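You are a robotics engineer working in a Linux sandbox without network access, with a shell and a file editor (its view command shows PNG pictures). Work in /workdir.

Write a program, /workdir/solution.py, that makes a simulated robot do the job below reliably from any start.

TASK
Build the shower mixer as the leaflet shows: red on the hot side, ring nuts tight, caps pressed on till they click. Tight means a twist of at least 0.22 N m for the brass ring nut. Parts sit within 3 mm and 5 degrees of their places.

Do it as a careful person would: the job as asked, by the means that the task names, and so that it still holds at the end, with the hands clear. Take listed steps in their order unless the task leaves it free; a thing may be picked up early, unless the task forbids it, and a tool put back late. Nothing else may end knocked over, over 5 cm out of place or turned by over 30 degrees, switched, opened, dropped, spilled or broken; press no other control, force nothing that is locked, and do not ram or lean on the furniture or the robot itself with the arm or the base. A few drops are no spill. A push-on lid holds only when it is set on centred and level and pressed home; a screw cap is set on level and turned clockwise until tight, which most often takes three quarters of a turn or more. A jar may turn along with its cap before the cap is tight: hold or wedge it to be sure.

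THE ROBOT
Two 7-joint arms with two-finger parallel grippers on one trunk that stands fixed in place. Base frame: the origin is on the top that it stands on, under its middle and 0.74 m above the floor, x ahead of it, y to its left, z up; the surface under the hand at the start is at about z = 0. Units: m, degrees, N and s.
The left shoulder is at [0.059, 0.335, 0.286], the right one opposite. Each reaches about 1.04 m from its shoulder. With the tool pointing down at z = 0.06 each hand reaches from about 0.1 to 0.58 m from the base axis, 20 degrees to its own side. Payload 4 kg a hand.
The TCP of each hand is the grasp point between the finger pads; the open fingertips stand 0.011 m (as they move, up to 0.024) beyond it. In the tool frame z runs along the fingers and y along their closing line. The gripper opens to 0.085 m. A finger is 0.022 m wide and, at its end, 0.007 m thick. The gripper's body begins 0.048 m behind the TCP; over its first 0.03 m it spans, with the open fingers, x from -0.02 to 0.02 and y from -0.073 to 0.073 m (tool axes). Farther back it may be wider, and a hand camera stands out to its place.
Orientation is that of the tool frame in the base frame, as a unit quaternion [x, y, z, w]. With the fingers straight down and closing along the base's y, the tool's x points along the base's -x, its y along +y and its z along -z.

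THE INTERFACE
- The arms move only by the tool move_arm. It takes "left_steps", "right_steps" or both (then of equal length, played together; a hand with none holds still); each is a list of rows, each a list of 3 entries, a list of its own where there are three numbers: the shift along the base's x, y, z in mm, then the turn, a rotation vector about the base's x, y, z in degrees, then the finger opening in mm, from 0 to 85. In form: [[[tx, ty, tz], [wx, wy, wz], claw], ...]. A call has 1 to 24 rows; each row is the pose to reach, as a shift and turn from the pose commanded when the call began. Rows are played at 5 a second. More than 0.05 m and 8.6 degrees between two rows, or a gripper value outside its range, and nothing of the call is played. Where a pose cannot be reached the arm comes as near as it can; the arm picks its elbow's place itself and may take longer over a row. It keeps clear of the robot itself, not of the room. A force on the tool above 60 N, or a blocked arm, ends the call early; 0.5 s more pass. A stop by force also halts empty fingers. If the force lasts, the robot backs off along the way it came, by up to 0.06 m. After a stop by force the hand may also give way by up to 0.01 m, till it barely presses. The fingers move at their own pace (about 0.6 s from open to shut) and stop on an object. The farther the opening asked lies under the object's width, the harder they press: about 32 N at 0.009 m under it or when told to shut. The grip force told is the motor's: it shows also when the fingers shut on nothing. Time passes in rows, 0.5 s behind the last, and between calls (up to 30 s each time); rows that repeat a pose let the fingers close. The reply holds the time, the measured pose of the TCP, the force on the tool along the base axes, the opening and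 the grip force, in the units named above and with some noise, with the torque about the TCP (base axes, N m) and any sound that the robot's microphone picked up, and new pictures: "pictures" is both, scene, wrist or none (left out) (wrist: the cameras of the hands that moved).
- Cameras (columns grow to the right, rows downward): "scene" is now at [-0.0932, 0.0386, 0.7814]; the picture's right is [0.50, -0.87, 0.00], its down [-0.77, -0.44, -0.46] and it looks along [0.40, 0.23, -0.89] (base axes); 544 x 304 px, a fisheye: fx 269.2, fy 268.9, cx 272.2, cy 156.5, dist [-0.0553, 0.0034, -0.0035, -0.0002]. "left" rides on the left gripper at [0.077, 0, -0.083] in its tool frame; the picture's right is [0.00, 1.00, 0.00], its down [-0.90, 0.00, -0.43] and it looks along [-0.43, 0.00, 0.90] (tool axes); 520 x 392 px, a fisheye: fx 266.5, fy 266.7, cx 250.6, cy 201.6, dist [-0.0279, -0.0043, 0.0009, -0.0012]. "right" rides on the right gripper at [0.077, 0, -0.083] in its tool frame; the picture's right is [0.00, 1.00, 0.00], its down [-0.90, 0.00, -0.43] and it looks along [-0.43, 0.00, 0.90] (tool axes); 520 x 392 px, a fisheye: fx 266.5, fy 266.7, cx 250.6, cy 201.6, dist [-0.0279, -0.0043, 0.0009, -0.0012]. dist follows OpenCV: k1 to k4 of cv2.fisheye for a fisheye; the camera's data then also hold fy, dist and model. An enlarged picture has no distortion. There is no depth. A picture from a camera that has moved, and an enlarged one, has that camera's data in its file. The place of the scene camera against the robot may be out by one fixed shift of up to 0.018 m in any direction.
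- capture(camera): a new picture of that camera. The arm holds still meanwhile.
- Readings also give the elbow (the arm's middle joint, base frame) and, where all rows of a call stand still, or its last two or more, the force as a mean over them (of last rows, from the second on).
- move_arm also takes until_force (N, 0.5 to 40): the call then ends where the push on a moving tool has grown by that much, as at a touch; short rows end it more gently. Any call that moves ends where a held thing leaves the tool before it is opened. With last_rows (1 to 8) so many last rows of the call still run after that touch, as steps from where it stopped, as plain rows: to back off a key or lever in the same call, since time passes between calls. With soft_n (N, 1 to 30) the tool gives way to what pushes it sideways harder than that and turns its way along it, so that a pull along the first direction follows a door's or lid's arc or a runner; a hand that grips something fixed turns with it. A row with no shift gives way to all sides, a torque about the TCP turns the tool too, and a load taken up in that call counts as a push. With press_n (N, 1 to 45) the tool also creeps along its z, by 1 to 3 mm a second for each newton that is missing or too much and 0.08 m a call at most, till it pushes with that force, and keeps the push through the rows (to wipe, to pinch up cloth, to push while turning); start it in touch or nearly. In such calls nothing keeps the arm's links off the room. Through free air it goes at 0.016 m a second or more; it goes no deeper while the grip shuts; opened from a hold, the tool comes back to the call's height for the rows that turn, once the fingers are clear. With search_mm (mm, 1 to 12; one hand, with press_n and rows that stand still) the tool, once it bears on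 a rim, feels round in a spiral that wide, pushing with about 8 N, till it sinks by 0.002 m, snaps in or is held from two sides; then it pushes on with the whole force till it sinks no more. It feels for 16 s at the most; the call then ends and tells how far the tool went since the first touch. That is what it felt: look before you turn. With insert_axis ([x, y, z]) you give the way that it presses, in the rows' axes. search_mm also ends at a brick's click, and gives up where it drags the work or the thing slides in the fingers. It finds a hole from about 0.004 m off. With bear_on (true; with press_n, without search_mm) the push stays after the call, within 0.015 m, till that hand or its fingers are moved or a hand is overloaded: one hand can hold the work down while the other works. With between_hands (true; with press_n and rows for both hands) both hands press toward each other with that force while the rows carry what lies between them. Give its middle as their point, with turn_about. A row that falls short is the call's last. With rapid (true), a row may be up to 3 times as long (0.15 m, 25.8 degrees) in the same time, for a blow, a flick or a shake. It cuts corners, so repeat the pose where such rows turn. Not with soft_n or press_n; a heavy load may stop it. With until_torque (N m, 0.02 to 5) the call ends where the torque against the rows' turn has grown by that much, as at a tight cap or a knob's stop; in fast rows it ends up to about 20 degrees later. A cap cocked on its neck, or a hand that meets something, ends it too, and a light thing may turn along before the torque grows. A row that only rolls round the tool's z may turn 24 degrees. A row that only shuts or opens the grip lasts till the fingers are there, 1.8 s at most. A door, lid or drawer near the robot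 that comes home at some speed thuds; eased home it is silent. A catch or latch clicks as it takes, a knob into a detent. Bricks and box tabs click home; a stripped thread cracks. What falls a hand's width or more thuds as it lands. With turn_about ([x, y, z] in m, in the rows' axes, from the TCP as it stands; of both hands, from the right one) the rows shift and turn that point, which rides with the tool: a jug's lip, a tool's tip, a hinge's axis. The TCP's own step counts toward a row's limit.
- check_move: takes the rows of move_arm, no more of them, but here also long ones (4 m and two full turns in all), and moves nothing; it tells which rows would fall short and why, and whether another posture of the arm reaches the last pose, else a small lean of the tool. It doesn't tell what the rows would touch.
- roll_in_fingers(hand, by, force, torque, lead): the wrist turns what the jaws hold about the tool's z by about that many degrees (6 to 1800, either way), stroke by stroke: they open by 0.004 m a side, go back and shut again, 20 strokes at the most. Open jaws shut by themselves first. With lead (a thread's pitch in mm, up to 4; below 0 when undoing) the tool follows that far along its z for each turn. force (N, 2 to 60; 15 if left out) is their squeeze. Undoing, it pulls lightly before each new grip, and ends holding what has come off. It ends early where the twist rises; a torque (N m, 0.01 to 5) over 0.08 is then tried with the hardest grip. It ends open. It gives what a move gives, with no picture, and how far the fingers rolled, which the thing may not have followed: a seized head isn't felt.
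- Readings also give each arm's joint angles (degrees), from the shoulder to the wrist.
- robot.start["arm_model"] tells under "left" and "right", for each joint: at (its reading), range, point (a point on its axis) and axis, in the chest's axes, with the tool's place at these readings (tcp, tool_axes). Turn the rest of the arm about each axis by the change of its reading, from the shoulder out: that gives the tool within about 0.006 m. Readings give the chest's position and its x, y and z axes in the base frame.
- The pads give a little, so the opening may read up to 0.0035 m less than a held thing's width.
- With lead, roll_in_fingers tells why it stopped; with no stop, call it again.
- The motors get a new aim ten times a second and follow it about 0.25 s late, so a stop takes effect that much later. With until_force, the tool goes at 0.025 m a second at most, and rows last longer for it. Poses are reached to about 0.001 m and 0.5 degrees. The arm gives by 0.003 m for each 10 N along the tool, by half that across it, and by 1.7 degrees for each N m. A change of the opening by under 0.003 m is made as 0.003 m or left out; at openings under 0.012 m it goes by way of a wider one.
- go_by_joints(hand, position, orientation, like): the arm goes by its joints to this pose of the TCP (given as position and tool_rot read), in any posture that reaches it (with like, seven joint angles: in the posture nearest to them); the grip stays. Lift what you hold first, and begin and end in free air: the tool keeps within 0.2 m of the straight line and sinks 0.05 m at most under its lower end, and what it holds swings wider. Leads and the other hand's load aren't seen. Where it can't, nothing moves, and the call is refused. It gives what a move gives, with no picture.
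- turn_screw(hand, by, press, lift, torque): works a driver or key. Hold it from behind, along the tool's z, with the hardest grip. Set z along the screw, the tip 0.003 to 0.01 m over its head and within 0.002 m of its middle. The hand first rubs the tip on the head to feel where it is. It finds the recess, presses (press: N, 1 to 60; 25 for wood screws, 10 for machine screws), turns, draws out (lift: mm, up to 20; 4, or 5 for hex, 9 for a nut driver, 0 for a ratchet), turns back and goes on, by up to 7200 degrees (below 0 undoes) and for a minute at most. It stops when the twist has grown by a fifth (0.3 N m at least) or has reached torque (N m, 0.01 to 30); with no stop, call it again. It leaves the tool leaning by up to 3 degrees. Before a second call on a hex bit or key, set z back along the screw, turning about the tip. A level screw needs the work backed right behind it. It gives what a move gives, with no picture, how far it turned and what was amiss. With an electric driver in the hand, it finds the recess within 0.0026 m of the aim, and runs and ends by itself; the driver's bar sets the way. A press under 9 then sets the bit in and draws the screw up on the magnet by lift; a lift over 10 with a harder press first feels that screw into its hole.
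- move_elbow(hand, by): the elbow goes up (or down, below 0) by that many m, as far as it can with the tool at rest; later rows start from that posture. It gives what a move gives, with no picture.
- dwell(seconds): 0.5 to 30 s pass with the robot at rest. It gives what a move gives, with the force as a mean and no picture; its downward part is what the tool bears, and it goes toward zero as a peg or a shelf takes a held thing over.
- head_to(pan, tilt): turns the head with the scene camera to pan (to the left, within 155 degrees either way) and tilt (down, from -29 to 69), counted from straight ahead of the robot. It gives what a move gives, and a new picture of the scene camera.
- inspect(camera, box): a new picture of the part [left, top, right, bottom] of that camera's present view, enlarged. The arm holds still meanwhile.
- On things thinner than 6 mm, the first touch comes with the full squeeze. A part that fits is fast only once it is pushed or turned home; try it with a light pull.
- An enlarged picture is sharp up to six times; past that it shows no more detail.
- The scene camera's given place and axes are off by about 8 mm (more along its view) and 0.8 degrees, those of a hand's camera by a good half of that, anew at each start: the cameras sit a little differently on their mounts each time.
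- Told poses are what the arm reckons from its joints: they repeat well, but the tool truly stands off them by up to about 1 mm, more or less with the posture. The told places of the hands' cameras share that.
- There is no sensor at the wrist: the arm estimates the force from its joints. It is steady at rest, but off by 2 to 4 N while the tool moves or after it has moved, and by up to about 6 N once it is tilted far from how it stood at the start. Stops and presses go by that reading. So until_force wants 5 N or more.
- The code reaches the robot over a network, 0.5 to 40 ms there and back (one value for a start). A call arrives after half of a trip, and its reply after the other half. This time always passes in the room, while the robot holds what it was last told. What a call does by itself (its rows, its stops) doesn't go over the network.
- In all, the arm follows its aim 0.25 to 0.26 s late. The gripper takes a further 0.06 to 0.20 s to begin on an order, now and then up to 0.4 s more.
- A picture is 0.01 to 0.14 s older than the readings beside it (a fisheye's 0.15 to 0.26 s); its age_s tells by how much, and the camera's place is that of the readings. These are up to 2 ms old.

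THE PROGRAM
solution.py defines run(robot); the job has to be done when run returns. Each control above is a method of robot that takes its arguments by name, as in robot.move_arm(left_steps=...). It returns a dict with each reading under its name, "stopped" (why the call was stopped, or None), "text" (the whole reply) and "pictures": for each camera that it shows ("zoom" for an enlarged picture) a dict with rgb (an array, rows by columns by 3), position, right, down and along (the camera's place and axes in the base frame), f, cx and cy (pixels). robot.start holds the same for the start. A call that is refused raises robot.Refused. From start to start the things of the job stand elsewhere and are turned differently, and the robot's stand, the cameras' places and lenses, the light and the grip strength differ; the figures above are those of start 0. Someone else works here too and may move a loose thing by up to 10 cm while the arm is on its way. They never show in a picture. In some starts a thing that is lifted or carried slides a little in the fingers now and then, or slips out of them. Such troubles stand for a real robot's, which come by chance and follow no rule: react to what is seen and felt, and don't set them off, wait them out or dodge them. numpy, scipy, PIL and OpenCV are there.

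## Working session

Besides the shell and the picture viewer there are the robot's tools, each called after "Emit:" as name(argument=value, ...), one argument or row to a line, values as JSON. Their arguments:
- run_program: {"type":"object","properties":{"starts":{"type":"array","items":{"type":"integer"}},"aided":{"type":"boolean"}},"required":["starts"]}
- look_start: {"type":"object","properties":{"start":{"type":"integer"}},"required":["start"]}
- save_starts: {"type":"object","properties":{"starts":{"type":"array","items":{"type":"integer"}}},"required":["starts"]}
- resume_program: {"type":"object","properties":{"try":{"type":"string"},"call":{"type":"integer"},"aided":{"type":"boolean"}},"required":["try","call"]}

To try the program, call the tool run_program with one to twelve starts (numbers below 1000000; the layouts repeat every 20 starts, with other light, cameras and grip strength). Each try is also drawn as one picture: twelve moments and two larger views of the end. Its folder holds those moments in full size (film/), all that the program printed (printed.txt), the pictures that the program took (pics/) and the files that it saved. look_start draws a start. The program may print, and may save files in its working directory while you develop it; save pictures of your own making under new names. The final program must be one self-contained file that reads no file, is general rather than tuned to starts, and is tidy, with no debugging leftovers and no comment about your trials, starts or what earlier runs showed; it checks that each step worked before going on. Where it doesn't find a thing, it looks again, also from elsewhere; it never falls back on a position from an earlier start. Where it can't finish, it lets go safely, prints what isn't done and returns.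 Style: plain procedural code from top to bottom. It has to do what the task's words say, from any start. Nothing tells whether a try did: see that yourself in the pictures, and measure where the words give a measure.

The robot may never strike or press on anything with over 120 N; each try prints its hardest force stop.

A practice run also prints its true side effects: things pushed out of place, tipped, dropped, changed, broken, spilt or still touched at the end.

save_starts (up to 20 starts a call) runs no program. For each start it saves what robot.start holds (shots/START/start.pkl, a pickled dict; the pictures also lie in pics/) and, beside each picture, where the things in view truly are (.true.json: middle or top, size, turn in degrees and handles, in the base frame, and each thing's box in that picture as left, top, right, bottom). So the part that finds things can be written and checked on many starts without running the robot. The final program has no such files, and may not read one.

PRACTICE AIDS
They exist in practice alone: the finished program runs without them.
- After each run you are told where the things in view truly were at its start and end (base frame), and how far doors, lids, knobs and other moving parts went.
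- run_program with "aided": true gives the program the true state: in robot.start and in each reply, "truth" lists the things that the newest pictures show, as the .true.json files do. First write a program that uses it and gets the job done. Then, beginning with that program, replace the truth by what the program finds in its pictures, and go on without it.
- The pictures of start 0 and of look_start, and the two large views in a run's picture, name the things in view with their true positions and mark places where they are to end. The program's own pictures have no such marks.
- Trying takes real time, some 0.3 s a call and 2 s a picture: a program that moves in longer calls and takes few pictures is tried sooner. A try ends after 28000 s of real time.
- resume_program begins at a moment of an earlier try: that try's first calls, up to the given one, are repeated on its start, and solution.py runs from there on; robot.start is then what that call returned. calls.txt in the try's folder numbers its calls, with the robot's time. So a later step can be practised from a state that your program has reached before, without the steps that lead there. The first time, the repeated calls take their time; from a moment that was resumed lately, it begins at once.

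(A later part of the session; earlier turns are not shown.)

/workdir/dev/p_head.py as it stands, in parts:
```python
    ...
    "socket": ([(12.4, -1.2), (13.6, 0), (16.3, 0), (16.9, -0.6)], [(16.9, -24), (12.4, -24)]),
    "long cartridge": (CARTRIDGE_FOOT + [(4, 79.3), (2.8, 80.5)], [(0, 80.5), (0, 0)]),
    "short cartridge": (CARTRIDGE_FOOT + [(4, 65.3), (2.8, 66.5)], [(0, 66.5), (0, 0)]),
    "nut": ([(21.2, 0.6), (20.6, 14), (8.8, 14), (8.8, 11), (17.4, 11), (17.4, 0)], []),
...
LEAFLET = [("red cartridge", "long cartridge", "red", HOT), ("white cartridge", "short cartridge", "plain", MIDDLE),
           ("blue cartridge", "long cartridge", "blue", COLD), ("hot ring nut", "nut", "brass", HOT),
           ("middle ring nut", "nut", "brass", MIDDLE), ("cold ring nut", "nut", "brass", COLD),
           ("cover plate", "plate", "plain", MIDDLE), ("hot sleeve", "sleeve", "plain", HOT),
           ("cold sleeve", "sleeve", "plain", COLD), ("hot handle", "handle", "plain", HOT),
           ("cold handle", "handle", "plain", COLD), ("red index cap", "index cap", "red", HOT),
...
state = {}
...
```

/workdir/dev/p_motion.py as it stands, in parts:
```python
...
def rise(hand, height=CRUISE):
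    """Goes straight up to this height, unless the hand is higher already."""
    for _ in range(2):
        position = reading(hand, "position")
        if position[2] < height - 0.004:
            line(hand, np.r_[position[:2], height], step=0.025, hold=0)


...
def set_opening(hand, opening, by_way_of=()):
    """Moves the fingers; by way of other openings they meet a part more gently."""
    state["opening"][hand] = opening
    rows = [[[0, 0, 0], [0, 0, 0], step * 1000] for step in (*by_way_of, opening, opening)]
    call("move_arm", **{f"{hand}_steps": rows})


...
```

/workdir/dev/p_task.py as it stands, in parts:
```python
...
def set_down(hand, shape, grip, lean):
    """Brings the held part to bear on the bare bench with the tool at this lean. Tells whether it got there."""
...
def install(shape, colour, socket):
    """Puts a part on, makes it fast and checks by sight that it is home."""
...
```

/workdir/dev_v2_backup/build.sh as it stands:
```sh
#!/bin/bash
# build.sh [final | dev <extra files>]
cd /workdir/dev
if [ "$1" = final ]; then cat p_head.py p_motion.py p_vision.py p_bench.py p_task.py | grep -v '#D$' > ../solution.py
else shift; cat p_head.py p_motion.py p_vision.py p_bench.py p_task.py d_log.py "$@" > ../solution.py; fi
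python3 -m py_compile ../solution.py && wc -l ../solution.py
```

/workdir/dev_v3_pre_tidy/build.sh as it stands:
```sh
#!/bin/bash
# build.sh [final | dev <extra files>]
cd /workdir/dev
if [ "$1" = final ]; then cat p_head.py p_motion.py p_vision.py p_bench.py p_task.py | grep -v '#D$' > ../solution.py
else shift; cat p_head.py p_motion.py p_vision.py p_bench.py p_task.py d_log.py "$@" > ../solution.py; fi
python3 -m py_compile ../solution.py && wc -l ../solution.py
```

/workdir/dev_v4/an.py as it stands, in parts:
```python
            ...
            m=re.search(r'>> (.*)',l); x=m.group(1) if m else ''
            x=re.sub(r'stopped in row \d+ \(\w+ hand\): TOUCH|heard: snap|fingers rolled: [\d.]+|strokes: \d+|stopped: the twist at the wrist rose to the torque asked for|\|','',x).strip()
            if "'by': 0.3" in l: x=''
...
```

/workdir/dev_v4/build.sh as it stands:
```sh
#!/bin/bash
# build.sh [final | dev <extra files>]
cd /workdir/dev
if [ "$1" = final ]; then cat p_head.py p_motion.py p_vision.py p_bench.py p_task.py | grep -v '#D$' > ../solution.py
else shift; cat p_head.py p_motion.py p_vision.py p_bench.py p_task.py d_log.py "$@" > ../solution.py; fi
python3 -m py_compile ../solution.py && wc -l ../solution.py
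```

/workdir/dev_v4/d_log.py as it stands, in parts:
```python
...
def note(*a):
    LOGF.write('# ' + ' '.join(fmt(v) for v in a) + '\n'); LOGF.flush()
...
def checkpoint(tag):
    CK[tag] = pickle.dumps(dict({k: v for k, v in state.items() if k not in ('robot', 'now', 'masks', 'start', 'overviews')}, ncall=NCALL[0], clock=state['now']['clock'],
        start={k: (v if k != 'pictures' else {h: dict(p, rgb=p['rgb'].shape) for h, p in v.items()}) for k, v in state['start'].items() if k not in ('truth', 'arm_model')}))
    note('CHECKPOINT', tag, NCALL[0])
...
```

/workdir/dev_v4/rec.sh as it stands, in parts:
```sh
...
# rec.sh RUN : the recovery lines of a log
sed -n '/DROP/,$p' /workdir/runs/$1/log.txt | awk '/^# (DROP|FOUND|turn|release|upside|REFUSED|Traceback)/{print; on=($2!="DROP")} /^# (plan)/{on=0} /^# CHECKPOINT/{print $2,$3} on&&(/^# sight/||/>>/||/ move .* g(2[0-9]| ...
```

```bash
cd /workdir && cat > dev/e20.py <<'E'

# parts are toppled on the bench instead of dropped (test harness)
STEPS = (0, 1); LAST = 2
_offer = offer; DROPPED = set()
def offer(hand, shape, socket, grip, heading, lean):
    step = len(state['built'])
    if step in STEPS and step not in DROPPED:
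        DROPPED.add(step)
        assert set_down(hand, shape, grip, lean + 48) or set_down(hand, shape, grip, lean - 40)
        w = state['opening'][hand]; set_opening(hand, 0.04); rise(hand); set_opening(hand, w); note('DROP', shape)
    return _offer(hand, shape, socket, grip, heading, lean)
def build():
    for _, shape, colour, socket in LEAFLET[len(state["built"]):LAST]:
        checkpoint(f"s{len(state['built'])}")
        install(shape, colour, socket)
E
sed -n '/^_find_fallen/,$p' dev/e16.py >> dev/e20.py; dev/build.sh dev e20.py
```

```text
1581 ../solution.py
```

Emit:
run_program(
  starts=[2,6,0],
  aided=true,
)

```text
start 2: the program ran to its end; ended at 664 s after 297 calls; force stops 0; side effects: none; picture: runs/035_start2/film.png
truly, at the start (base frame, m): red mixer cartridge middle [0.35, 0.38, 0.044], turned -90.0 degrees; white mixer cartridge middle [0.405, 0.355, 0.033], turned 18.0 degrees; blue mixer cartridge middle [0.35, 0.44, 0.044], turned -90.0 degrees; chrome cover plate middle [0.35, -0.149, 0.015], turned -87.0 degrees; chrome sleeve middle [0.275, -0.082, 0.011], turned -87.0 degrees; black fluted handle middle [0.207, -0.08, 0.015], turned -87.0 degrees; chrome sleeve middle [0.278, -0.152, 0.011], turned -87.0 degrees; black fluted handle middle [0.211, -0.16, 0.015], turned -87.0 degrees; brass ring nut middle [0.278, 0.447, 0.011], turned -90.0 degrees; brass ring nut middle [0.278, 0.38, 0.011], turned -90.0 degrees; brass ring nut middle [0.278, 0.312, 0.011], turned -90.0 degrees; red index cap middle [0.212, 0.345, 0.011], turned -90.0 degrees; blue index cap middle [0.212, 0.415, 0.011], turned -90.0 degrees; chrome diverter cap middle [0.244, -0.234, 0.016], turned -87.0 degrees; teal beach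 shorts middle [0.534, 0.54, 0.034], its own corners (two of the hem, then the upper outer ends) [[0.488, 0.551, 0.001], [0.497, 0.422, 0.001], [0.602, 0.422, 0.006], [0.627, 0.571, 0.002]], the middle of its top edge [0.554, 0.465, 0.001], 18% lying open; shower mixer leaflet middle [0.553, 0.14, 0.133], turned -89.0 degrees
truly, at the end (base frame, m): red mixer cartridge middle [0.311, 0.195, 0.076], turned -178.0 degrees; white mixer cartridge middle [0.311, 0.12, 0.07], turned 89.0 degrees; blue mixer cartridge middle [0.35, 0.44, 0.044], turned -90.0 degrees; chrome cover plate middle [0.35, -0.149, 0.015], turned -87.0 degrees; chrome sleeve middle [0.275, -0.082, 0.011], turned -87.0 degrees; black fluted handle middle [0.207, -0.08, 0.015], turned -87.0 degrees; chrome sleeve middle [0.278, -0.152, 0.011], turned -87.0 degrees; black fluted handle middle [0.211, -0.16, 0.015], turned -87.0 degrees; brass ring nut middle [0.278, 0.447, 0.011], turned -90.0 degrees; brass ring nut middle [0.278, 0.38, 0.011], turned -90.0 degrees; brass ring nut middle [0.278, 0.312, 0.011], turned -90.0 degrees; red index cap middle [0.212, 0.345, 0.011], turned -90.0 degrees; blue index cap middle [0.212, 0.415, 0.011], turned -90.0 degrees; chrome diverter cap middle [0.244, -0.234, 0.016], turned -87.0 degrees; teal beach shorts middle [0.534, 0.54, 0.034], its own corners (two of the hem, then the upper outer ends) [[0.488, 0.551, 0.001], [0.497, 0.422, 0.001], [0.602, 0.422, 0.006], [0.627, 0.571, 0.002]], the middle of its top edge [0.554, 0.465, 0.001], 18% lying open; cartridge tray middle [0.28, 0.38, 0.006], turned -90.0 degrees
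Not done: blue cartridge, hot ring nut, middle ring nut, cold ring nut, cover plate, hot sleeve, cold sleeve, hot handle, cold handle, red index cap, blue index cap, diverter cap

start 6: the program ran to its end; ended at 867 s after 377 calls; force stops 0; side effects: none; picture: runs/035_start6/film.png
truly, at the start (base frame, m): red mixer cartridge middle [0.35, 0.48, 0.044], turned -90.0 degrees; white mixer cartridge middle [0.408, 0.384, 0.033], turned -105.0 degrees; blue mixer cartridge middle [0.35, 0.54, 0.044], turned -90.0 degrees; chrome cover plate middle [0.353, -0.061, 0.015], turned -84.0 degrees; chrome sleeve middle [0.286, 0.024, 0.011], turned 112.0 degrees; black fluted handle middle [0.207, 0.0, 0.015], turned -84.0 degrees; chrome sleeve middle [0.281, -0.068, 0.011], turned -84.0 degrees; black fluted handle middle [0.214, -0.079, 0.015], turned -84.0 degrees; brass ring nut middle [0.278, 0.547, 0.011], turned -90.0 degrees; brass ring nut middle [0.278, 0.48, 0.011], turned -90.0 degrees; brass ring nut middle [0.278, 0.412, 0.011], turned -90.0 degrees; red index cap middle [0.212, 0.445, 0.011], turned -90.0 degrees; blue index cap middle [0.212, 0.515, 0.011], turned -90.0 degrees; chrome diverter cap middle [0.251, -0.151, 0.016], turned -84.0 degrees; shower mixer leaflet middle [0.547, 0.232, 0.133], turned -88.0 degrees; teal beach shorts middle [0.534, 0.64, 0.034], its own corners (two of the hem, then the upper outer ends) [[0.489, 0.651, 0.001], [0.497, 0.522, 0.001], [0.602, 0.522, 0.006], [0.627, 0.671, 0.002]], the middle of its top edge [0.554, 0.565, 0.001], 18% lying open
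truly, at the end (base frame, m): red mixer cartridge middle [0.31, 0.296, 0.076], turned 15.0 degrees; white mixer cartridge middle [0.31, 0.221, 0.07], turned -7.0 degrees; blue mixer cartridge middle [0.35, 0.54, 0.044], turned -90.0 degrees; chrome cover plate middle [0.353, -0.061, 0.015], turned -84.0 degrees; chrome sleeve middle [0.286, 0.024, 0.011], turned 112.0 degrees; black fluted handle middle [0.207, 0.0, 0.015], turned -84.0 degrees; chrome sleeve middle [0.281, -0.068, 0.011], turned -84.0 degrees; black fluted handle middle [0.214, -0.08, 0.015], turned -84.0 degrees; brass ring nut middle [0.278, 0.547, 0.011], turned -90.0 degrees; brass ring nut middle [0.278, 0.48, 0.011], turned -90.0 degrees; brass ring nut middle [0.278, 0.412, 0.011], turned -90.0 degrees; red index cap middle [0.212, 0.445, 0.011], turned -90.0 degrees; blue index cap middle [0.212, 0.515, 0.011], turned -90.0 degrees; chrome diverter cap middle [0.251, -0.151, 0.016], turned -84.0 degrees; cartridge tray middle [0.28, 0.48, 0.006], turned -90.0 degrees; teal beach shorts middle [0.534, 0.64, 0.034], its own corners (two of the hem, then the upper outer ends) [[0.489, 0.651, 0.001], [0.497, 0.522, 0.001], [0.602, 0.522, 0.006], [0.627, 0.671, 0.002]], the middle of its top edge [0.554, 0.565, 0.001], 18% lying open
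Not done: blue cartridge, hot ring nut, middle ring nut, cold ring nut, cover plate, hot sleeve, cold sleeve, hot handle, cold handle, red index cap, blue index cap, diverter cap

start 0: the program ran to its end; ended at 1086 s after 438 calls; force stops 0; side effects: none; picture: runs/035_start0/film.png
truly, at the start (base frame, m): red mixer cartridge middle [0.349, 0.42, 0.044], turned 75.0 degrees; white mixer cartridge middle [0.403, 0.429, 0.033], turned -80.0 degrees; blue mixer cartridge middle [0.35, 0.54, 0.044], turned -90.0 degrees; chrome cover plate middle [0.357, -0.073, 0.015], turned -93.0 degrees; chrome sleeve middle [0.288, 0.0, 0.011], turned -93.0 degrees; black fluted handle middle [0.22, 0.008, 0.015], turned -93.0 degrees; chrome sleeve middle [0.285, -0.07, 0.011], turned -93.0 degrees; black fluted handle middle [0.216, -0.072, 0.015], turned -93.0 degrees; brass ring nut middle [0.278, 0.547, 0.011], turned -90.0 degrees; brass ring nut middle [0.301, 0.479, 0.011], turned 91.0 degrees; brass ring nut middle [0.278, 0.412, 0.011], turned -90.0 degrees; red index cap middle [0.212, 0.445, 0.011], turned -90.0 degrees; blue index cap middle [0.212, 0.515, 0.011], turned -90.0 degrees; chrome diverter cap middle [0.243, -0.148, 0.016], turned -93.0 degrees; teal beach shorts middle [0.534, 0.64, 0.034], its own corners (two of the hem, then the upper outer ends) [[0.489, 0.651, 0.001], [0.497, 0.522, 0.001], [0.602, 0.522, 0.006], [0.627, 0.671, 0.002]], the middle of its top edge [0.554, 0.565, 0.001], 18% lying open; trim tray middle [0.287, -0.07, 0.006], turned -93.0 degrees
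truly, at the end (base frame, m): red mixer cartridge middle [0.311, 0.296, 0.077], turned 12.0 degrees; white mixer cartridge middle [0.311, 0.22, 0.069], turned -64.0 degrees; blue mixer cartridge middle [0.35, 0.54, 0.044], turned -90.0 degrees; chrome cover plate middle [0.357, -0.073, 0.015], turned -93.0 degrees; chrome sleeve middle [0.288, 0.0, 0.011], turned -93.0 degrees; black fluted handle middle [0.22, 0.007, 0.015], turned -92.0 degrees; chrome sleeve middle [0.285, -0.07, 0.011], turned -93.0 degrees; black fluted handle middle [0.216, -0.072, 0.015], turned -93.0 degrees; brass ring nut middle [0.278, 0.547, 0.011], turned -90.0 degrees; brass ring nut middle [0.301, 0.479, 0.011], turned 91.0 degrees; brass ring nut middle [0.278, 0.412, 0.011], turned -90.0 degrees; red index cap middle [0.212, 0.445, 0.011], turned -90.0 degrees; blue index cap middle [0.212, 0.515, 0.011], turned -90.0 degrees; chrome diverter cap middle [0.243, -0.148, 0.016], turned -93.0 degrees; cartridge tray middle [0.28, 0.48, 0.006], turned -90.0 degrees; teal beach shorts middle [0.534, 0.64, 0.034], its own corners (two of the hem, then the upper outer ends) [[0.489, 0.651, 0.001], [0.497, 0.522, 0.001], [0.602, 0.522, 0.006], [0.627, 0.671, 0.002]], the middle of its top edge [0.554, 0.565, 0.001], 18% lying open
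Not done: blue cartridge, hot ring nut, middle ring nut, cold ring nut, cover plate, hot sleeve, cold sleeve, hot handle, cold handle, red index cap, blue index cap, diverter cap
```

```bash
cd /workdir && for s in 2 6 0; do echo == $s; grep -E "^# (DROP|turn|FOUND|release|CHECK|REFUSED|cpu)|force on|thud|left the tool" runs/035_start$s/log.txt | grep -v "TOUCH$" | sed -E 's/ T\[[^]]*\]//; s/ e[0-9.]+ / /; s/ TRUE.*//' | cut -c1-112 | uniq -c | sed 's/^ *1 # //; s/long cartridge//; s/short cartridge//; s/go_by_joints it.*//; s/^ *//'; done
```

```text
== 2
CHECKPOINT s0 54
release ((6.758, [0.1808 0.01692 0.04094], 150), (6.796, [0.1798 0.01566 0.04094], 135))
DROP 
FOUND  [202.2 5.8 12.6] 99
turn  [0.1679 0.02603 0.01863] 98.67 ((41.09, left, 60, -30.81, 50, 2), (41.23, right, 60, -30.8
release ((8.215, [0.2126 0.04688 0.02498], 45), (8.467, [0.1914 0.08398 0.02498], 60))
CHECKPOINT s1 160
release ((6.861, [0.1833 0.01201 0.04104], 135), (6.877, [0.2033 0.009099 0.04104], 105))
DROP 
FOUND  [197.2 -0.8 14.7] 92
turn  [0.1725 0.02134 0.01572] 91.69 ((39.96, left, 60, -41.79, 50, 2), (40.3, right, 60, -41.7
release ((8.422, [0.2105 0.04477 0.02559], 45), (8.423, [0.1899 0.08142 0.02559], 60))
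cpu 147.5 rss MB 231
== 6
CHECKPOINT s0 54
release ((7.837, [0.2 0.07417 0.04111], 90), (8, [0.1734 0.07439 0.04111], 75))
DROP 
FOUND  [204.9 67 18] 85
turn  [0.2012 0.1069 0.01457] 85.14 ((22.47, left, 50, -84.84, 50, 1), (26.55, right, 50, -84.84
turn  [0.2007 0.107 0.01199] 86.28 ((33.58, right, 50, -85.33, 50, 2), (34.6, right, 50, -85.33,
release ((22.15, [0.1897 0.112 0.02331], 150), (25.07, [0.187 0.1085 0.02331], 135))
3 # REFUSED 
FOUND  [206.1 66.3 17] 86
turn  [0.2028 0.1063 0.01399] 85.77 ((75.86, left, 50, -70.86, 50, 1), (78.26, left, 60, -63.36,
turn  [0.2008 0.107 0.01171] 86.37 ((80.67, right, 50, -70.59, 50, 2), (81.24, right, 60, -63.09
release ((17.84, [0.188 0.1128 0.02372], 150), (21.28, [0.1857 0.1497 0.02372], 135))
3 # REFUSED 
FOUND  [206.7 66.4 17.1] 86
turn  [0.2037 0.1064 0.01419] 85.9 ((109.6, left, 50, 251.8, 50, 1), (110.6, right, 50, 251.8, 5
turn  [0.202 0.108 0.01148] 86.57 ((116.5, right, 60, 252.1, 50, 1), (118.8, right, 50, 259.6, 5
1 209 move r t512.2 p[211.7 67.0 35.4] hd-98.5 ln-23.0 rl-27.2 F[-0.5 -1.0 3.6] w15.8 g10.5 j[39 44 -8 119 -63 34 
release ((6.087, [0.1924 0.11 0.0468], 150), (8.197, [0.1806 0.08579 0.0468], 345))
REFUSED 
CHECKPOINT s1 241
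release ((7.983, [0.2004 0.06877 0.04114], 90), (8.246, [0.2254 0.06877 0.04114], 90))
DROP 
FOUND  [198.5 68 19] 80
turn  [0.2 0.1006 0.01314] 79.8 ((28.85, left, 50, -93.28, 50, 2), (32.45, left, 50, -78.28, 50
release ((11.13, [0.1717 0.1467 0.02289], 75), (11.37, [0.1753 0.1463 0.02289], 90))
cpu 224.6 rss MB 237
== 0
CHECKPOINT s0 54
release ((8.281, [0.2244 0.07379 0.04096], 90), (8.318, [0.1994 0.07379 0.04096], 90))
DROP 
FOUND  [220.4 67.4 20.8] 77
turn  [0.2221 0.1065 0.01179] 77.05 ((30.03, left, 50, -92.62, 50, 2), (34.25, left, -30, 87.38,
turn  [0.2224 0.1056 0.01129] 77.03 ((37.56, right, 50, -85.37, 50, 2), (40.04, right, 40, -92.8
turn  [0.2218 0.1064 0.01083] 76.96 ((77.36, left, 50, -71.96, 50, 2), (80.01, left, 40, -71.96,
turn  [0.2223 0.1055 0.01106] 77 ((90.12, right, 50, 258.3, 50, 2), (91.32, right, 40, -94.16, 4
turn  [0.2217 0.1064 0.01085] 77.02 ((111, right, 50, -57.85, 50, 2), (118.2, right, 60, -65.35,
turn  [0.222 0.1066 0.01076] 77.11 ((123.2, left, 50, -57.99, 50, 2), (129.2, left, 40, -65.49, 
turn  [0.222 0.105 0.01083] 76.84 ((147.4, left, 50, 257, 50, 2), (151, left, 40, 257, 40, 2), (
turn  [0.2226 0.1059 0.01113] 77.29 ((163.2, right, 50, -65.4, 50, 2), (167.8, right, 40, -87.9,
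FOUND  [220.6 67.3 21.5] 77
turn  [0.2224 0.1065 0.01257] 77.13 ((160, right, 50, 245.3, 50, 2), (161.4, right, 40, 245.3, 4
turn  [0.2218 0.1064 0.0107] 76.92 ((178.4, left, 50, 243.9, 50, 2), (183.3, left, 60, 243.9, 50
release ((10.68, [0.1689 0.1404 0.02567], 75), (10.69, [0.1689 0.1004 0.02567], 75))
CHECKPOINT s1 301
release ((8.877, [0.2244 0.06928 0.04045], 90), (9.066, [0.1939 0.1108 0.04045], 60))
DROP 
FOUND  [219.2 70.5 20.4] 78
turn  [0.2234 0.1028 0.01336] 77.79 ((30.19, left, 50, -90.57, 50, 2), (34.91, left, -30, 89.43
release ((10.84, [0.1713 0.1088 0.02278], 75), (10.96, [0.1713 0.1488 0.02278], 75))
cpu 337.8 rss MB 248
```

```bash
cd /workdir && sed -n '/DROP/,/CHECKPOINT s1/p' runs/035_start0/log.txt | sed -n '/FOUND/,$p' | sed -E 's/ T\[[^]]*\]//; s/ j\[[^]]*\] e[0-9.]+//; s/stopped in row//; s/\{.until_force.: 7\}/UF/' | grep -E "UF|FOUND| move .* g(3|4|2|1)[0-9]\.|^# sight" | cut -c1-150 | head -32; echo; grep -E "^(20[6-9]|210) " runs/035_start6/log.txt | cut -c1-300
```

```text
# FOUND long cartridge [220.4 67.4 20.8] 77 TRUE (([221 66 21], 76))
# sight long cartridge [222.4 105.6 11.29] [0.2312 -0.9056 -0.503] 77.03 0.6928
# sight long cartridge [222 105.2 11.23] [-0.3957 -0.4455 -0.05312] 76.57 0.7039
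# sight long cartridge [221.8 106.4 10.83] [-0.5823 0.7693 -0.4549] 76.96 0.6706
# sight long cartridge [221.9 106.1 11.09] [0.1274 -0.2547 0.2546] 76.44 0.7146
# sight long cartridge [222.3 105.5 11.06] [0.5319 -0.9412 0.232] 77 0.6859
# sight long cartridge [221.7 104.9 11.14] [-0.5902 -0.5418 0.0728] 76.46 0.7119
# sight long cartridge [221.7 106.4 10.85] [-0.5683 0.9107 -0.2163] 77.02 0.6657
# sight long cartridge [221.9 106.1 11.34] [0.1474 -0.3117 0.4935] 76.44 0.6817
# sight long cartridge [222 106.6 10.76] [0.2142 0.2291 -0.09042] 77.11 0.6689
# sight long cartridge [221.8 105.7 11.38] [-0.1105 -0.8996 0.6193] 76.29 0.6967
# sight long cartridge [222 105 10.83] [0.0924 -1.603 0.07786] 76.84 0.6468
# sight long cartridge [221.6 105.1 11.35] [-0.4123 0.1385 0.5141] 76.45 0.7104
# sight long cartridge [222.6 105.9 11.13] [0.5439 0.9057 0.2929] 77.29 0.6708
# sight long cartridge [222.2 105.2 11.21] [-0.4164 -0.741 0.08663] 76.4 0.6983
# sight long cartridge [222 106.4 10.8] [-0.5894 0.4641 -0.3248] 77.03 0.6609
# sight long cartridge [221.6 106 11.3] [-0.3522 -0.3268 0.4981] 76.5 0.7081
# FOUND long cartridge [220.6 67.3 21.5] 77 TRUE (([221 66 21], 76))
# sight long cartridge [221.8 106.4 10.7] [-0.528 -0.1289 -1.875] 76.92 0.6676
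# sight long cartridge [221.8 106.2 11.23] [-0.07343 -0.2142 0.5303] 76.49 0.6803
# sight long cartridge [222.6 106.2 11] [0.8081 -0.1935 0.2987] 77.22 0.6486
# sight long cartridge [222.4 105.5 11.45] [-0.2034 -0.6762 0.453] 76.68 0.6991
265 move l t701.4 p[228.4 84.5 37.1] hd-114.8 ln-19.9 rl-35.5 F[-0.2 0.6 3.4] w33.7 g0.1 UF 
266 move l t703.3 p[228.4 84.4 37.1] hd-114.8 ln-19.9 rl-35.4 F[-0.4 0.6 3.6] w23.6 g30.6  
267 move l t705.2 p[228.7 84.7 190.7] hd-114.8 ln-19.9 rl-35.5 F[-2.7 0.5 0.5] w23.6 g30.1  
270 move l t721.1 p[168.8 141.0 55.6] hd75.0 ln49.8 rl-0.0 F[1.6 -0.1 2.9] w23.6 g30.6  
271 move l t723.4 p[168.9 140.2 29.2] hd74.8 ln49.9 rl0.1 F[1.8 0.6 4.5] w23.6 g30.1 UF >>  9 (left hand): TOUCH
# sight long cartridge [175 163.8 0.0124] [-0.4518 -0.594 0.0124] 0 0.7264
# sight long cartridge [175 163.6 0.2102] [0.05516 -0.1786 0.1978] 0 0.7289
286 move r t755.2 p[175.2 163.1 48.5] hd75.0 ln-0.1 rl-0.1 F[0.0 1.2 -0.9] w26.4 g0.0 UF 
287 move r t757.1 p[174.9 163.8 48.8] hd75.0 ln-0.1 rl-0.1 F[0.6 1.3 -1.7] w15.6 g31.3  
288 move r t759.0 p[175.0 164.3 190.5] hd75.0 ln-0.1 rl-0.1 F[0.9 -0.5 -2.8] w15.6 g31.6  

207 view 48
208 move r t510.7 p[211.9 66.9 34.9] hd-98.7 ln-22.7 rl-27.0 F[0.7 0.0 1.2] T[0.17 0.08 0.18] w25.6 g0.1 j[39 44 -7 118 -62 34 -80] e0.59 {'until_force': 7} 
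209 move r t512.2 p[211.7 67.0 35.4] hd-98.5 ln-23.0 rl-27.2 F[-0.5 -1.0 3.6] T[0.02 -0.06 0.03] w15.8 g10.5 j[39 44 -8 119 -63 34 -79] e0.59  >> stopped in row 3 (right hand): the held thing left the tool
210 move r t514.1 p[212.0 66.8 190.6] hd-98.2 ln-22.9 rl-27.1 F[0.6 0.4 0.4] T[-0.03 0.0 0.02] w15.8 g43.3 j[44 24 0 113 -45 54 -106] e0.67  
```

```bash
cd /workdir; ls; ls dev; cat dev/build.sh; wc -l dev/p_*.py
```

```text
__pycache__
dev
dev_v1_backup
dev_v2_backup
dev_v3_pre_tidy
dev_v4
pics
runs
shots
solution.py
start0
v
an.py
blob.py
build.sh
ck.py
corr17.npy
d_log.py
e1.py
e10.py
e11.py
e12.py
e13.py
e14.py
e15.py
e16.py
e17.py
e18.py
e19.py
e2.py
e20.py
e3.py
e4.py
e5.py
e6.py
e7.py
e8.py
e9.py
ed.py
g1.py
g2.py
g3.py
kin.py
lm.py
load.py
lv.py
mont.py
mount0.npy
mount11.npy
mount13.npy
mount14.npy
p_bench.py
p_head.py
p_motion.py
p_task.py
p_vision.py
rec.sh
sol_v1.py
t1.py
t10.py
t11.py
t12.py
t13.py
t14.py
t15.py
t16.py
t17.py
t18.py
t19.py
t2.py
t20.py
t3.py
t4.py
t5.py
t6.py
t7.py
t8.py
t9.py
vis0.py
x2.py
x5.py
xlib.py
#!/bin/bash
# build.sh [final | dev <extra files>]
cd /workdir/dev
if [ "$1" = final ]; then cat p_head.py p_motion.py p_vision.py p_bench.py p_task.py | grep -v '#D$' > ../solution.py
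else shift; cat p_head.py p_motion.py p_vision.py p_bench.py p_task.py d_log.py "$@" > ../solution.py; fi
python3 -m py_compile ../solution.py && wc -l ../solution.py
  345 dev/p_bench.py
   76 dev/p_head.py
  212 dev/p_motion.py
  398 dev/p_task.py
  468 dev/p_vision.py
 1499 total
```

```bash
cd /workdir; cat dev/p_head.py dev/p_motion.py
```

```text
"""Builds the shower mixer in the order of its leaflet, finding and checking every part with the hand cameras."""
import cv2
import numpy as np
from scipy.optimize import least_squares
from scipy.spatial.transform import Rotation

# ---------------------------------------------------------------- the robot (m, degrees)

UP = np.array([0.0, 0.0, 1.0])
LEVEL = np.eye(3)
SHOULDER = {"left": np.array([0.059, 0.335, 0.286]), "right": np.array([0.059, -0.335, 0.286])}
HEAD_POLE = np.array([-0.03, 0.0, 0.0])
UPPER_ARM, FOREARM, WRIST = 0.4208, 0.3143, 0.3095
JOINT_RANGE = ([-160, -100, -80, 20, -140, 12, -156], [160, 100, 80, 142.5, 140, 110, 156])
DRAWN_IN = [-2, 0, 127, 0, 55]  # joints 2 to 6 with the hand held high and near the shoulder
CRUISE = 0.19  # the height at which the TCP travels
LEANS = range(0, 46, 5)  # how far from upright the tool may hold a standing part
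CAMERA_AT = np.array([0.077, 0.0, -0.083])
# The lengths of a finger: half width, thickness, and where each begins and ends behind the tip.
FINGER = ((0.011, 0.0075, 0, 0.007), (0.011, 0.014, 0.007, 0.04), (0.015, 0.035, 0.04, 0.072))

# ---------------------------------------------------------------- the kit (sections in mm)

# Turned parts: the corners (radius, height) that show as edges, then those that close the section.
CARTRIDGE_FOOT = [(12, 0.6), (12, 5.4), (12, 7.4), (12, 22.6), (8, 22.6), (8, 49.5), (7, 50.5), (4, 50.5)]
SECTIONS = {
    "socket": ([(12.4, -1.2), (13.6, 0), (16.3, 0), (16.9, -0.6)], [(16.9, -24), (12.4, -24)]),
    "long cartridge": (CARTRIDGE_FOOT + [(4, 79.3), (2.8, 80.5)], [(0, 80.5), (0, 0)]),
    "short cartridge": (CARTRIDGE_FOOT + [(4, 65.3), (2.8, 66.5)], [(0, 66.5), (0, 0)]),
    "nut": ([(21.2, 0.6), (20.6, 14), (8.8, 14), (8.8, 11), (17.4, 11), (17.4, 0)], []),
    "holder": ([(16.4, 0), (16.4, 8), (13.6, 8), (13.6, 0)], []),
    "hole": ([(9.4, 8), (9.4, 0)], [(28, 0), (28, 8)]),
    "sleeve": ([(15, 0.6), (15, 13.8), (14.5, 14.4), (9.6, 14.4), (8.7, 13.3), (8.7, 1.1), (9.6, 0)], []),
    "handle": ([(21, 0), (21, 22), (5.5, 22), (4.5, 21), (4.5, 1), (5.5, 0)], []),
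    "index cap": ([(4.5, 0.2), (9.5, 0.4), (9.5, 11.1), (7.5, 13.1)], [(0, 13.1), (0, 8), (4.5, 8)]),
    "diverter cap": ([(4.5, 0.2), (15, 0.6), (15, 22.3), (12.9, 24.4)], [(0, 24.4), (0, 16), (4.5, 16)]),
}
# The circles by which a part is spotted in an overview.
RINGS = {"socket": [(13.0, -0.6), (16.6, 0)], "long cartridge": [(12, 22.6), (8, 49.5), (3.6, 79.8)],
         "short cartridge": [(12, 22.6), (8, 49.5), (3.6, 65.8)], "nut": [(8.8, 14), (20.8, 14)], "hole": [(9.4, 8)],
         "sleeve": [(9.2, 14), (14.7, 14)], "handle": [(5, 21.5), (21, 22)], "index cap": [(9.5, 11.1), (7.5, 13.1)],
         "diverter cap": [(15, 22.3), (12.9, 24.4)]}
SPACING = 0.075
SOCKET_TOP = 0.058
# Things with three openings in a row, and outlines that are rectangles: length, width, height.
ROWS = {"body": "socket", "plate": "hole"}
RECTANGLES = {"plate": (0.224, 0.056, 0.008), "foot plate": (0.24, 0.1, 0.01),
              "small tray": (0.2, 0.22, 0.0), "large tray": (0.26, 0.24, 0.0)}
TRAY_FLOOR = 0.004
LEAFLET_TOP = 0.275
COLOURS = {"long cartridge": ("red", "blue"), "short cartridge": ("plain",), "nut": ("brass",),
           "index cap": ("red", "blue")}
# For each part (m): the width gripped, the fingertips' height over its foot, and the height of its foot
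# where it first comes to rest on the mixer and where it is home.
HANDLING = {"long cartridge": (0.016, 0.024, 0.053, 0.036), "short cartridge": (0.016, 0.024, 0.053, 0.036),
            "nut": (0.043, 0.003, 0.0528, 0.048), "plate": (0.056, -0.002, 0.0623, 0.0623),
            "sleeve": (0.03, 0.003, 0.0708, 0.0708), "handle": (0.043, 0.006, 0.0865, 0.0865),
            "index cap": (0.019, 0.0025, 0.1099, 0.1087), "diverter cap": (0.03, 0.006, 0.0879, 0.0867)}
ONE_WAY_UP = ("nut", "index cap", "diverter cap")
NUT_TORQUE, NUT_PITCH = 0.45, 1.6  # N m, mm
HOT, MIDDLE, COLD = 1, 0, -1
# The leaflet's steps: name, shape, colour, socket.
LEAFLET = [("red cartridge", "long cartridge", "red", HOT), ("white cartridge", "short cartridge", "plain", MIDDLE),
           ("blue cartridge", "long cartridge", "blue", COLD), ("hot ring nut", "nut", "brass", HOT),
           ("middle ring nut", "nut", "brass", MIDDLE), ("cold ring nut", "nut", "brass", COLD),
           ("cover plate", "plate", "plain", MIDDLE), ("hot sleeve", "sleeve", "plain", HOT),
           ("cold sleeve", "sleeve", "plain", COLD), ("hot handle", "handle", "plain", HOT),
           ("cold handle", "handle", "plain", COLD), ("red index cap", "index cap", "red", HOT),
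           ("blue index cap", "index cap", "blue", COLD), ("diverter cap", "diverter cap", "plain", MIDDLE)]

# What is known of the robot and the bench so far. A pose is (position, axes); a part's position is its foot.
state = {}


class CannotFinish(Exception):
    """The job cannot be carried on."""


# ---------------------------------------------------------------- moving

def call(control, **arguments):
    """Runs one control of the robot and keeps its readings."""
    reply = getattr(state["robot"], control)(**arguments)
    if "left_position" in reply:
        state["now"] = reply
    state["aim"].pop(arguments.get("hand"), None)
    state["clicks"] += "snap" in reply["text"] or "click" in reply["text"]
    return reply


def reading(hand, name):
    return np.array(state["now"][f"{hand}_{name}"], float)


def tool_pose(hand):
    return reading(hand, "position"), Rotation.from_quat(reading(hand, "tool_rot")).as_matrix()


def attitude(heading, lean=0.0):
    """Tool axes with the camera toward heading; a positive lean raises the camera."""
    return Rotation.from_euler("ZYX", [heading, -lean, 180], degrees=True).as_matrix()


def posture(hand, position, axes, swivel):
    """The joint angles that give this tool pose, with the elbow swivelled by so much from straight up."""
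    wrist = position - WRIST * axes[:, 2] - SHOULDER[hand]
    reach = np.linalg.norm(wrist)
    elbow = np.arccos(np.clip((reach ** 2 - UPPER_ARM ** 2 - FOREARM ** 2) / (2 * UPPER_ARM * FOREARM), -1, 1))
    lift = np.arccos(wrist[2] / reach) - np.angle(UPPER_ARM + FOREARM * np.exp(1j * elbow))
    elbow_up = Rotation.from_euler("ZY", [np.arctan2(wrist[1], wrist[0]), lift])
    upper = Rotation.from_rotvec(np.radians(swivel) * wrist / reach) * elbow_up
    lower = upper * Rotation.from_euler("Y", elbow)

    def three_joints(turn, sign):
        return [np.arctan2(sign * turn[1, 2], sign * turn[0, 2]), sign * np.arccos(np.clip(turn[2, 2], -1, 1)),
                np.arctan2(sign * turn[2, 1], -sign * turn[2, 0])]

    joints = np.r_[three_joints(upper.as_matrix(), np.sign(lift)), elbow,
                   three_joints(lower.as_matrix().T @ axes * [-1, -1, 1], 1)]
    side = np.sign(SHOULDER[hand][1])
    return np.degrees(joints) * [-side, 1, side, 1, side, 1, side]


def pose_of(hand, joints):
    """The tool pose that these joint angles give."""
    side = np.sign(SHOULDER[hand][1])
    upper = Rotation.from_euler("ZYZ", [-side * joints[0], joints[1], side * joints[2]], degrees=True)
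    lower = upper * Rotation.from_euler("Y", joints[3], degrees=True)
    tool = lower * Rotation.from_euler("ZYZ", [side * joints[4], joints[5], 180 + side * joints[6]], degrees=True)
    position = SHOULDER[hand] + upper.apply(UPPER_ARM * UP) + lower.apply(FOREARM * UP) + tool.apply(WRIST * UP)
    return position, tool.as_matrix()


def posture_for(hand, *poses):
    """The joint angles at the first pose, from which the arm can go on to the others; None if there are none."""
    points = np.array([position - back * axes[:, 2] for position, axes in poses for back in (0, WRIST / 2, WRIST)])
    for column, room in ((SHOULDER[hand] * [1, -1, 1], 0.195), (HEAD_POLE, 0.14)):
        if np.linalg.norm((points - column)[:, :2], axis=1).min() < room:
            return None
    for swivel in (0, 10, -10, 20, -20, 30, -30):
        postures = np.array([posture(hand, *pose, swivel) for pose in poses])
        within = (postures > JOINT_RANGE[0]) & (postures < JOINT_RANGE[1])
        if within.all() and np.ptp(postures, axis=0).max() < 70:
            return postures[0]
        if not within[:, 3].all():
            break
    return None


def turn_between(first, second):
    return Rotation.from_matrix(second @ first.T).as_rotvec(degrees=True)


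def keep_aim(hand, position, axes):
    """Tells whether the hand is at this pose and, if so, notes it as the commanded one, from which rows count."""
    reached = tool_pose(hand)
    shift, turn = reached[0] - position, turn_between(axes, reached[1])
    if np.linalg.norm(shift) < 0.0015 and np.linalg.norm(turn) < 1.2:
        state["aim"][hand] = (position + 0.3 * shift, Rotation.from_rotvec(0.3 * turn, degrees=True).as_matrix() @ axes)
    return np.linalg.norm(shift) < 0.003 and np.linalg.norm(turn) < 2


def play(hand, poses, **options):
    """Plays tool poses as rows."""
    opening = float(state["opening"][hand] * 1000)
    for first in range(0, len(poses), 24):
        position, axes = state["aim"].pop(hand, None) or tool_pose(hand)
        rows = [[((p - position) * 1000).tolist(), turn_between(axes, a).tolist(), opening]
                for p, a in poses[first:first + 24]]
        reply = call("move_arm", **{f"{hand}_steps": rows}, **options)
        if reply["stopped"] or "press_n" in options or not keep_aim(hand, *poses[first:first + 24][-1]):
            break
    return reply


def eased(count):
    """Shares of a way, closer together at both ends."""
    steps = np.arange(1, count + 1) / count
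    return 0.5 * steps + 0.25 * (1 - np.cos(np.pi * steps))


def line(hand, position, axes=None, step=0.03, hold=1, **options):
    """Moves the TCP along a straight line."""
    start, start_axes = tool_pose(hand)
    turn = np.zeros(3) if axes is None else turn_between(start_axes, axes)
    count = int(max(np.linalg.norm(position - start) / step, np.linalg.norm(turn) / 6)) + 1
    poses = [(start + s * (position - start), Rotation.from_rotvec(s * turn, degrees=True).as_matrix() @ start_axes)
             for s in eased(count)]
    return play(hand, poses + poses[-1:] * hold, **options)


def rise(hand, height=CRUISE):
    """Goes straight up to this height, unless the hand is higher already."""
    for _ in range(2):
        position = reading(hand, "position")
        if position[2] < height - 0.004:
            line(hand, np.r_[position[:2], height], step=0.025, hold=0)


def leaflet_at(height):
    """How far ahead the room is free at this height: all behind the kit counts as taken by the leaflet."""
    return state["body"][0][0] + 0.118 + 0.5 * height


def clearance(hand, joints):
    """The hand's room before the leaflet and the height of its TCP."""
    position, axes = pose_of(hand, joints)
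    extremes = np.array([[-0.115, 0, 0.03], [0.115, 0, 0.03], [0, 0, 0.05], CAMERA_AT, [0, 0, -WRIST]])
    x, _, z = (position + extremes @ axes.T).T
    gaps = np.maximum(leaflet_at(z) - x, z - LEAFLET_TOP) - [0.02, 0.02, 0.05, 0.05, 0.06]
    return np.array([min(gaps.min(), 0.01), min(position[2], CRUISE - 0.005)])


def route(hand, goal):
    """The postures to pass on the way to goal: straight there if that is clear, else with the arm drawn in."""
    start = reading(hand, "joint angles")
    needed = np.minimum(clearance(hand, start), clearance(hand, goal)) - 0.003
    routes = []
    for shares in ([], [0.5], [0.75], [0.25], [1], [0], [0.25, 0.75], [0, 1]):
        stops = [start + share * (goal - start) for share in shares]
        stops = [start] + [np.r_[stop[0], DRAWN_IN, stop[6]] for stop in stops] + [goal]
        worst = min((clearance(hand, joints) - needed).min()
                    for leg in zip(stops, stops[1:]) for joints in np.linspace(*leg, 12))
        routes.append((worst, stops[1:]))
        if worst >= 0:
            break
    return max(routes, key=lambda found: found[0])[1]


def cruise(hand, position, axes):
    """Rises and goes by the joints to a pose. Tells whether the hand got there."""
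    goal = posture_for(hand, (position, axes))
    if goal is None:
        return False
    rise(hand)
    stops = route(hand, goal)
    for joints, pose in zip(stops, [pose_of(hand, stop) for stop in stops[:-1]] + [(position, axes)]):
        try:
            reply = call("go_by_joints", hand=hand, position=pose[0].tolist(), like=joints.tolist(),
                         orientation=Rotation.from_matrix(pose[1]).as_quat().tolist())
        except state["robot"].Refused:
            return False
        if reply["stopped"]:
            return False
    return keep_aim(hand, position, axes)


def travel(hand, position, axes):
    """Goes to a pose high over the bench, with the other hand out of the way."""
    for other in SHOULDER:
        if other != hand:
            park(other)
    state["parked"].discard(hand)
    return cruise(hand, position, axes)


def park(hand):
    """Takes the hand out to its own side, clear of the work."""
    side = np.sign(SHOULDER[hand][1])
    if hand not in state["parked"] and cruise(hand, SHOULDER[hand] + [0.26, 0.27 * side, 0.06], attitude(20 * side)):
        state["parked"].add(hand)


def set_opening(hand, opening, by_way_of=()):
    """Moves the fingers; by way of other openings they meet a part more gently."""
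    state["opening"][hand] = opening
    rows = [[[0, 0, 0], [0, 0, 0], step * 1000] for step in (*by_way_of, opening, opening)]
    call("move_arm", **{f"{hand}_steps": rows})


def tip_reach(opening):
    """How far the fingertips stand beyond the TCP."""
    return float(np.interp(opening, [0, 0.016, 0.03, 0.043, 0.056, 0.085],
                           [0.0241, 0.0244, 0.0236, 0.0222, 0.0199, 0.011]))


def hand_boxes(opening):
    """The hand as boxes (low corner, high corner) in the tool's axes; the camera's mount and the wrist come last."""
    tip, half = tip_reach(opening), opening / 2
    boxes = []
    for side in (1, -1):
        for width, thickness, front, back in FINGER:
            corners = np.array([[-width, side * half, tip - back], [width, side * (half + thickness), tip - front]])
            boxes.append(np.sort(corners, axis=0))
    boxes.append(np.array([[-0.02, -0.073, -0.085], [0.02, 0.073, -0.048]]))
    boxes.append(np.array([[-0.06, -0.04, -0.14], [0.1, 0.04, -0.08]]))
    boxes.append(np.array([[-0.045, -0.045, -WRIST - 0.05], [0.045, 0.045, -0.14]]))
    return np.array(boxes)
```

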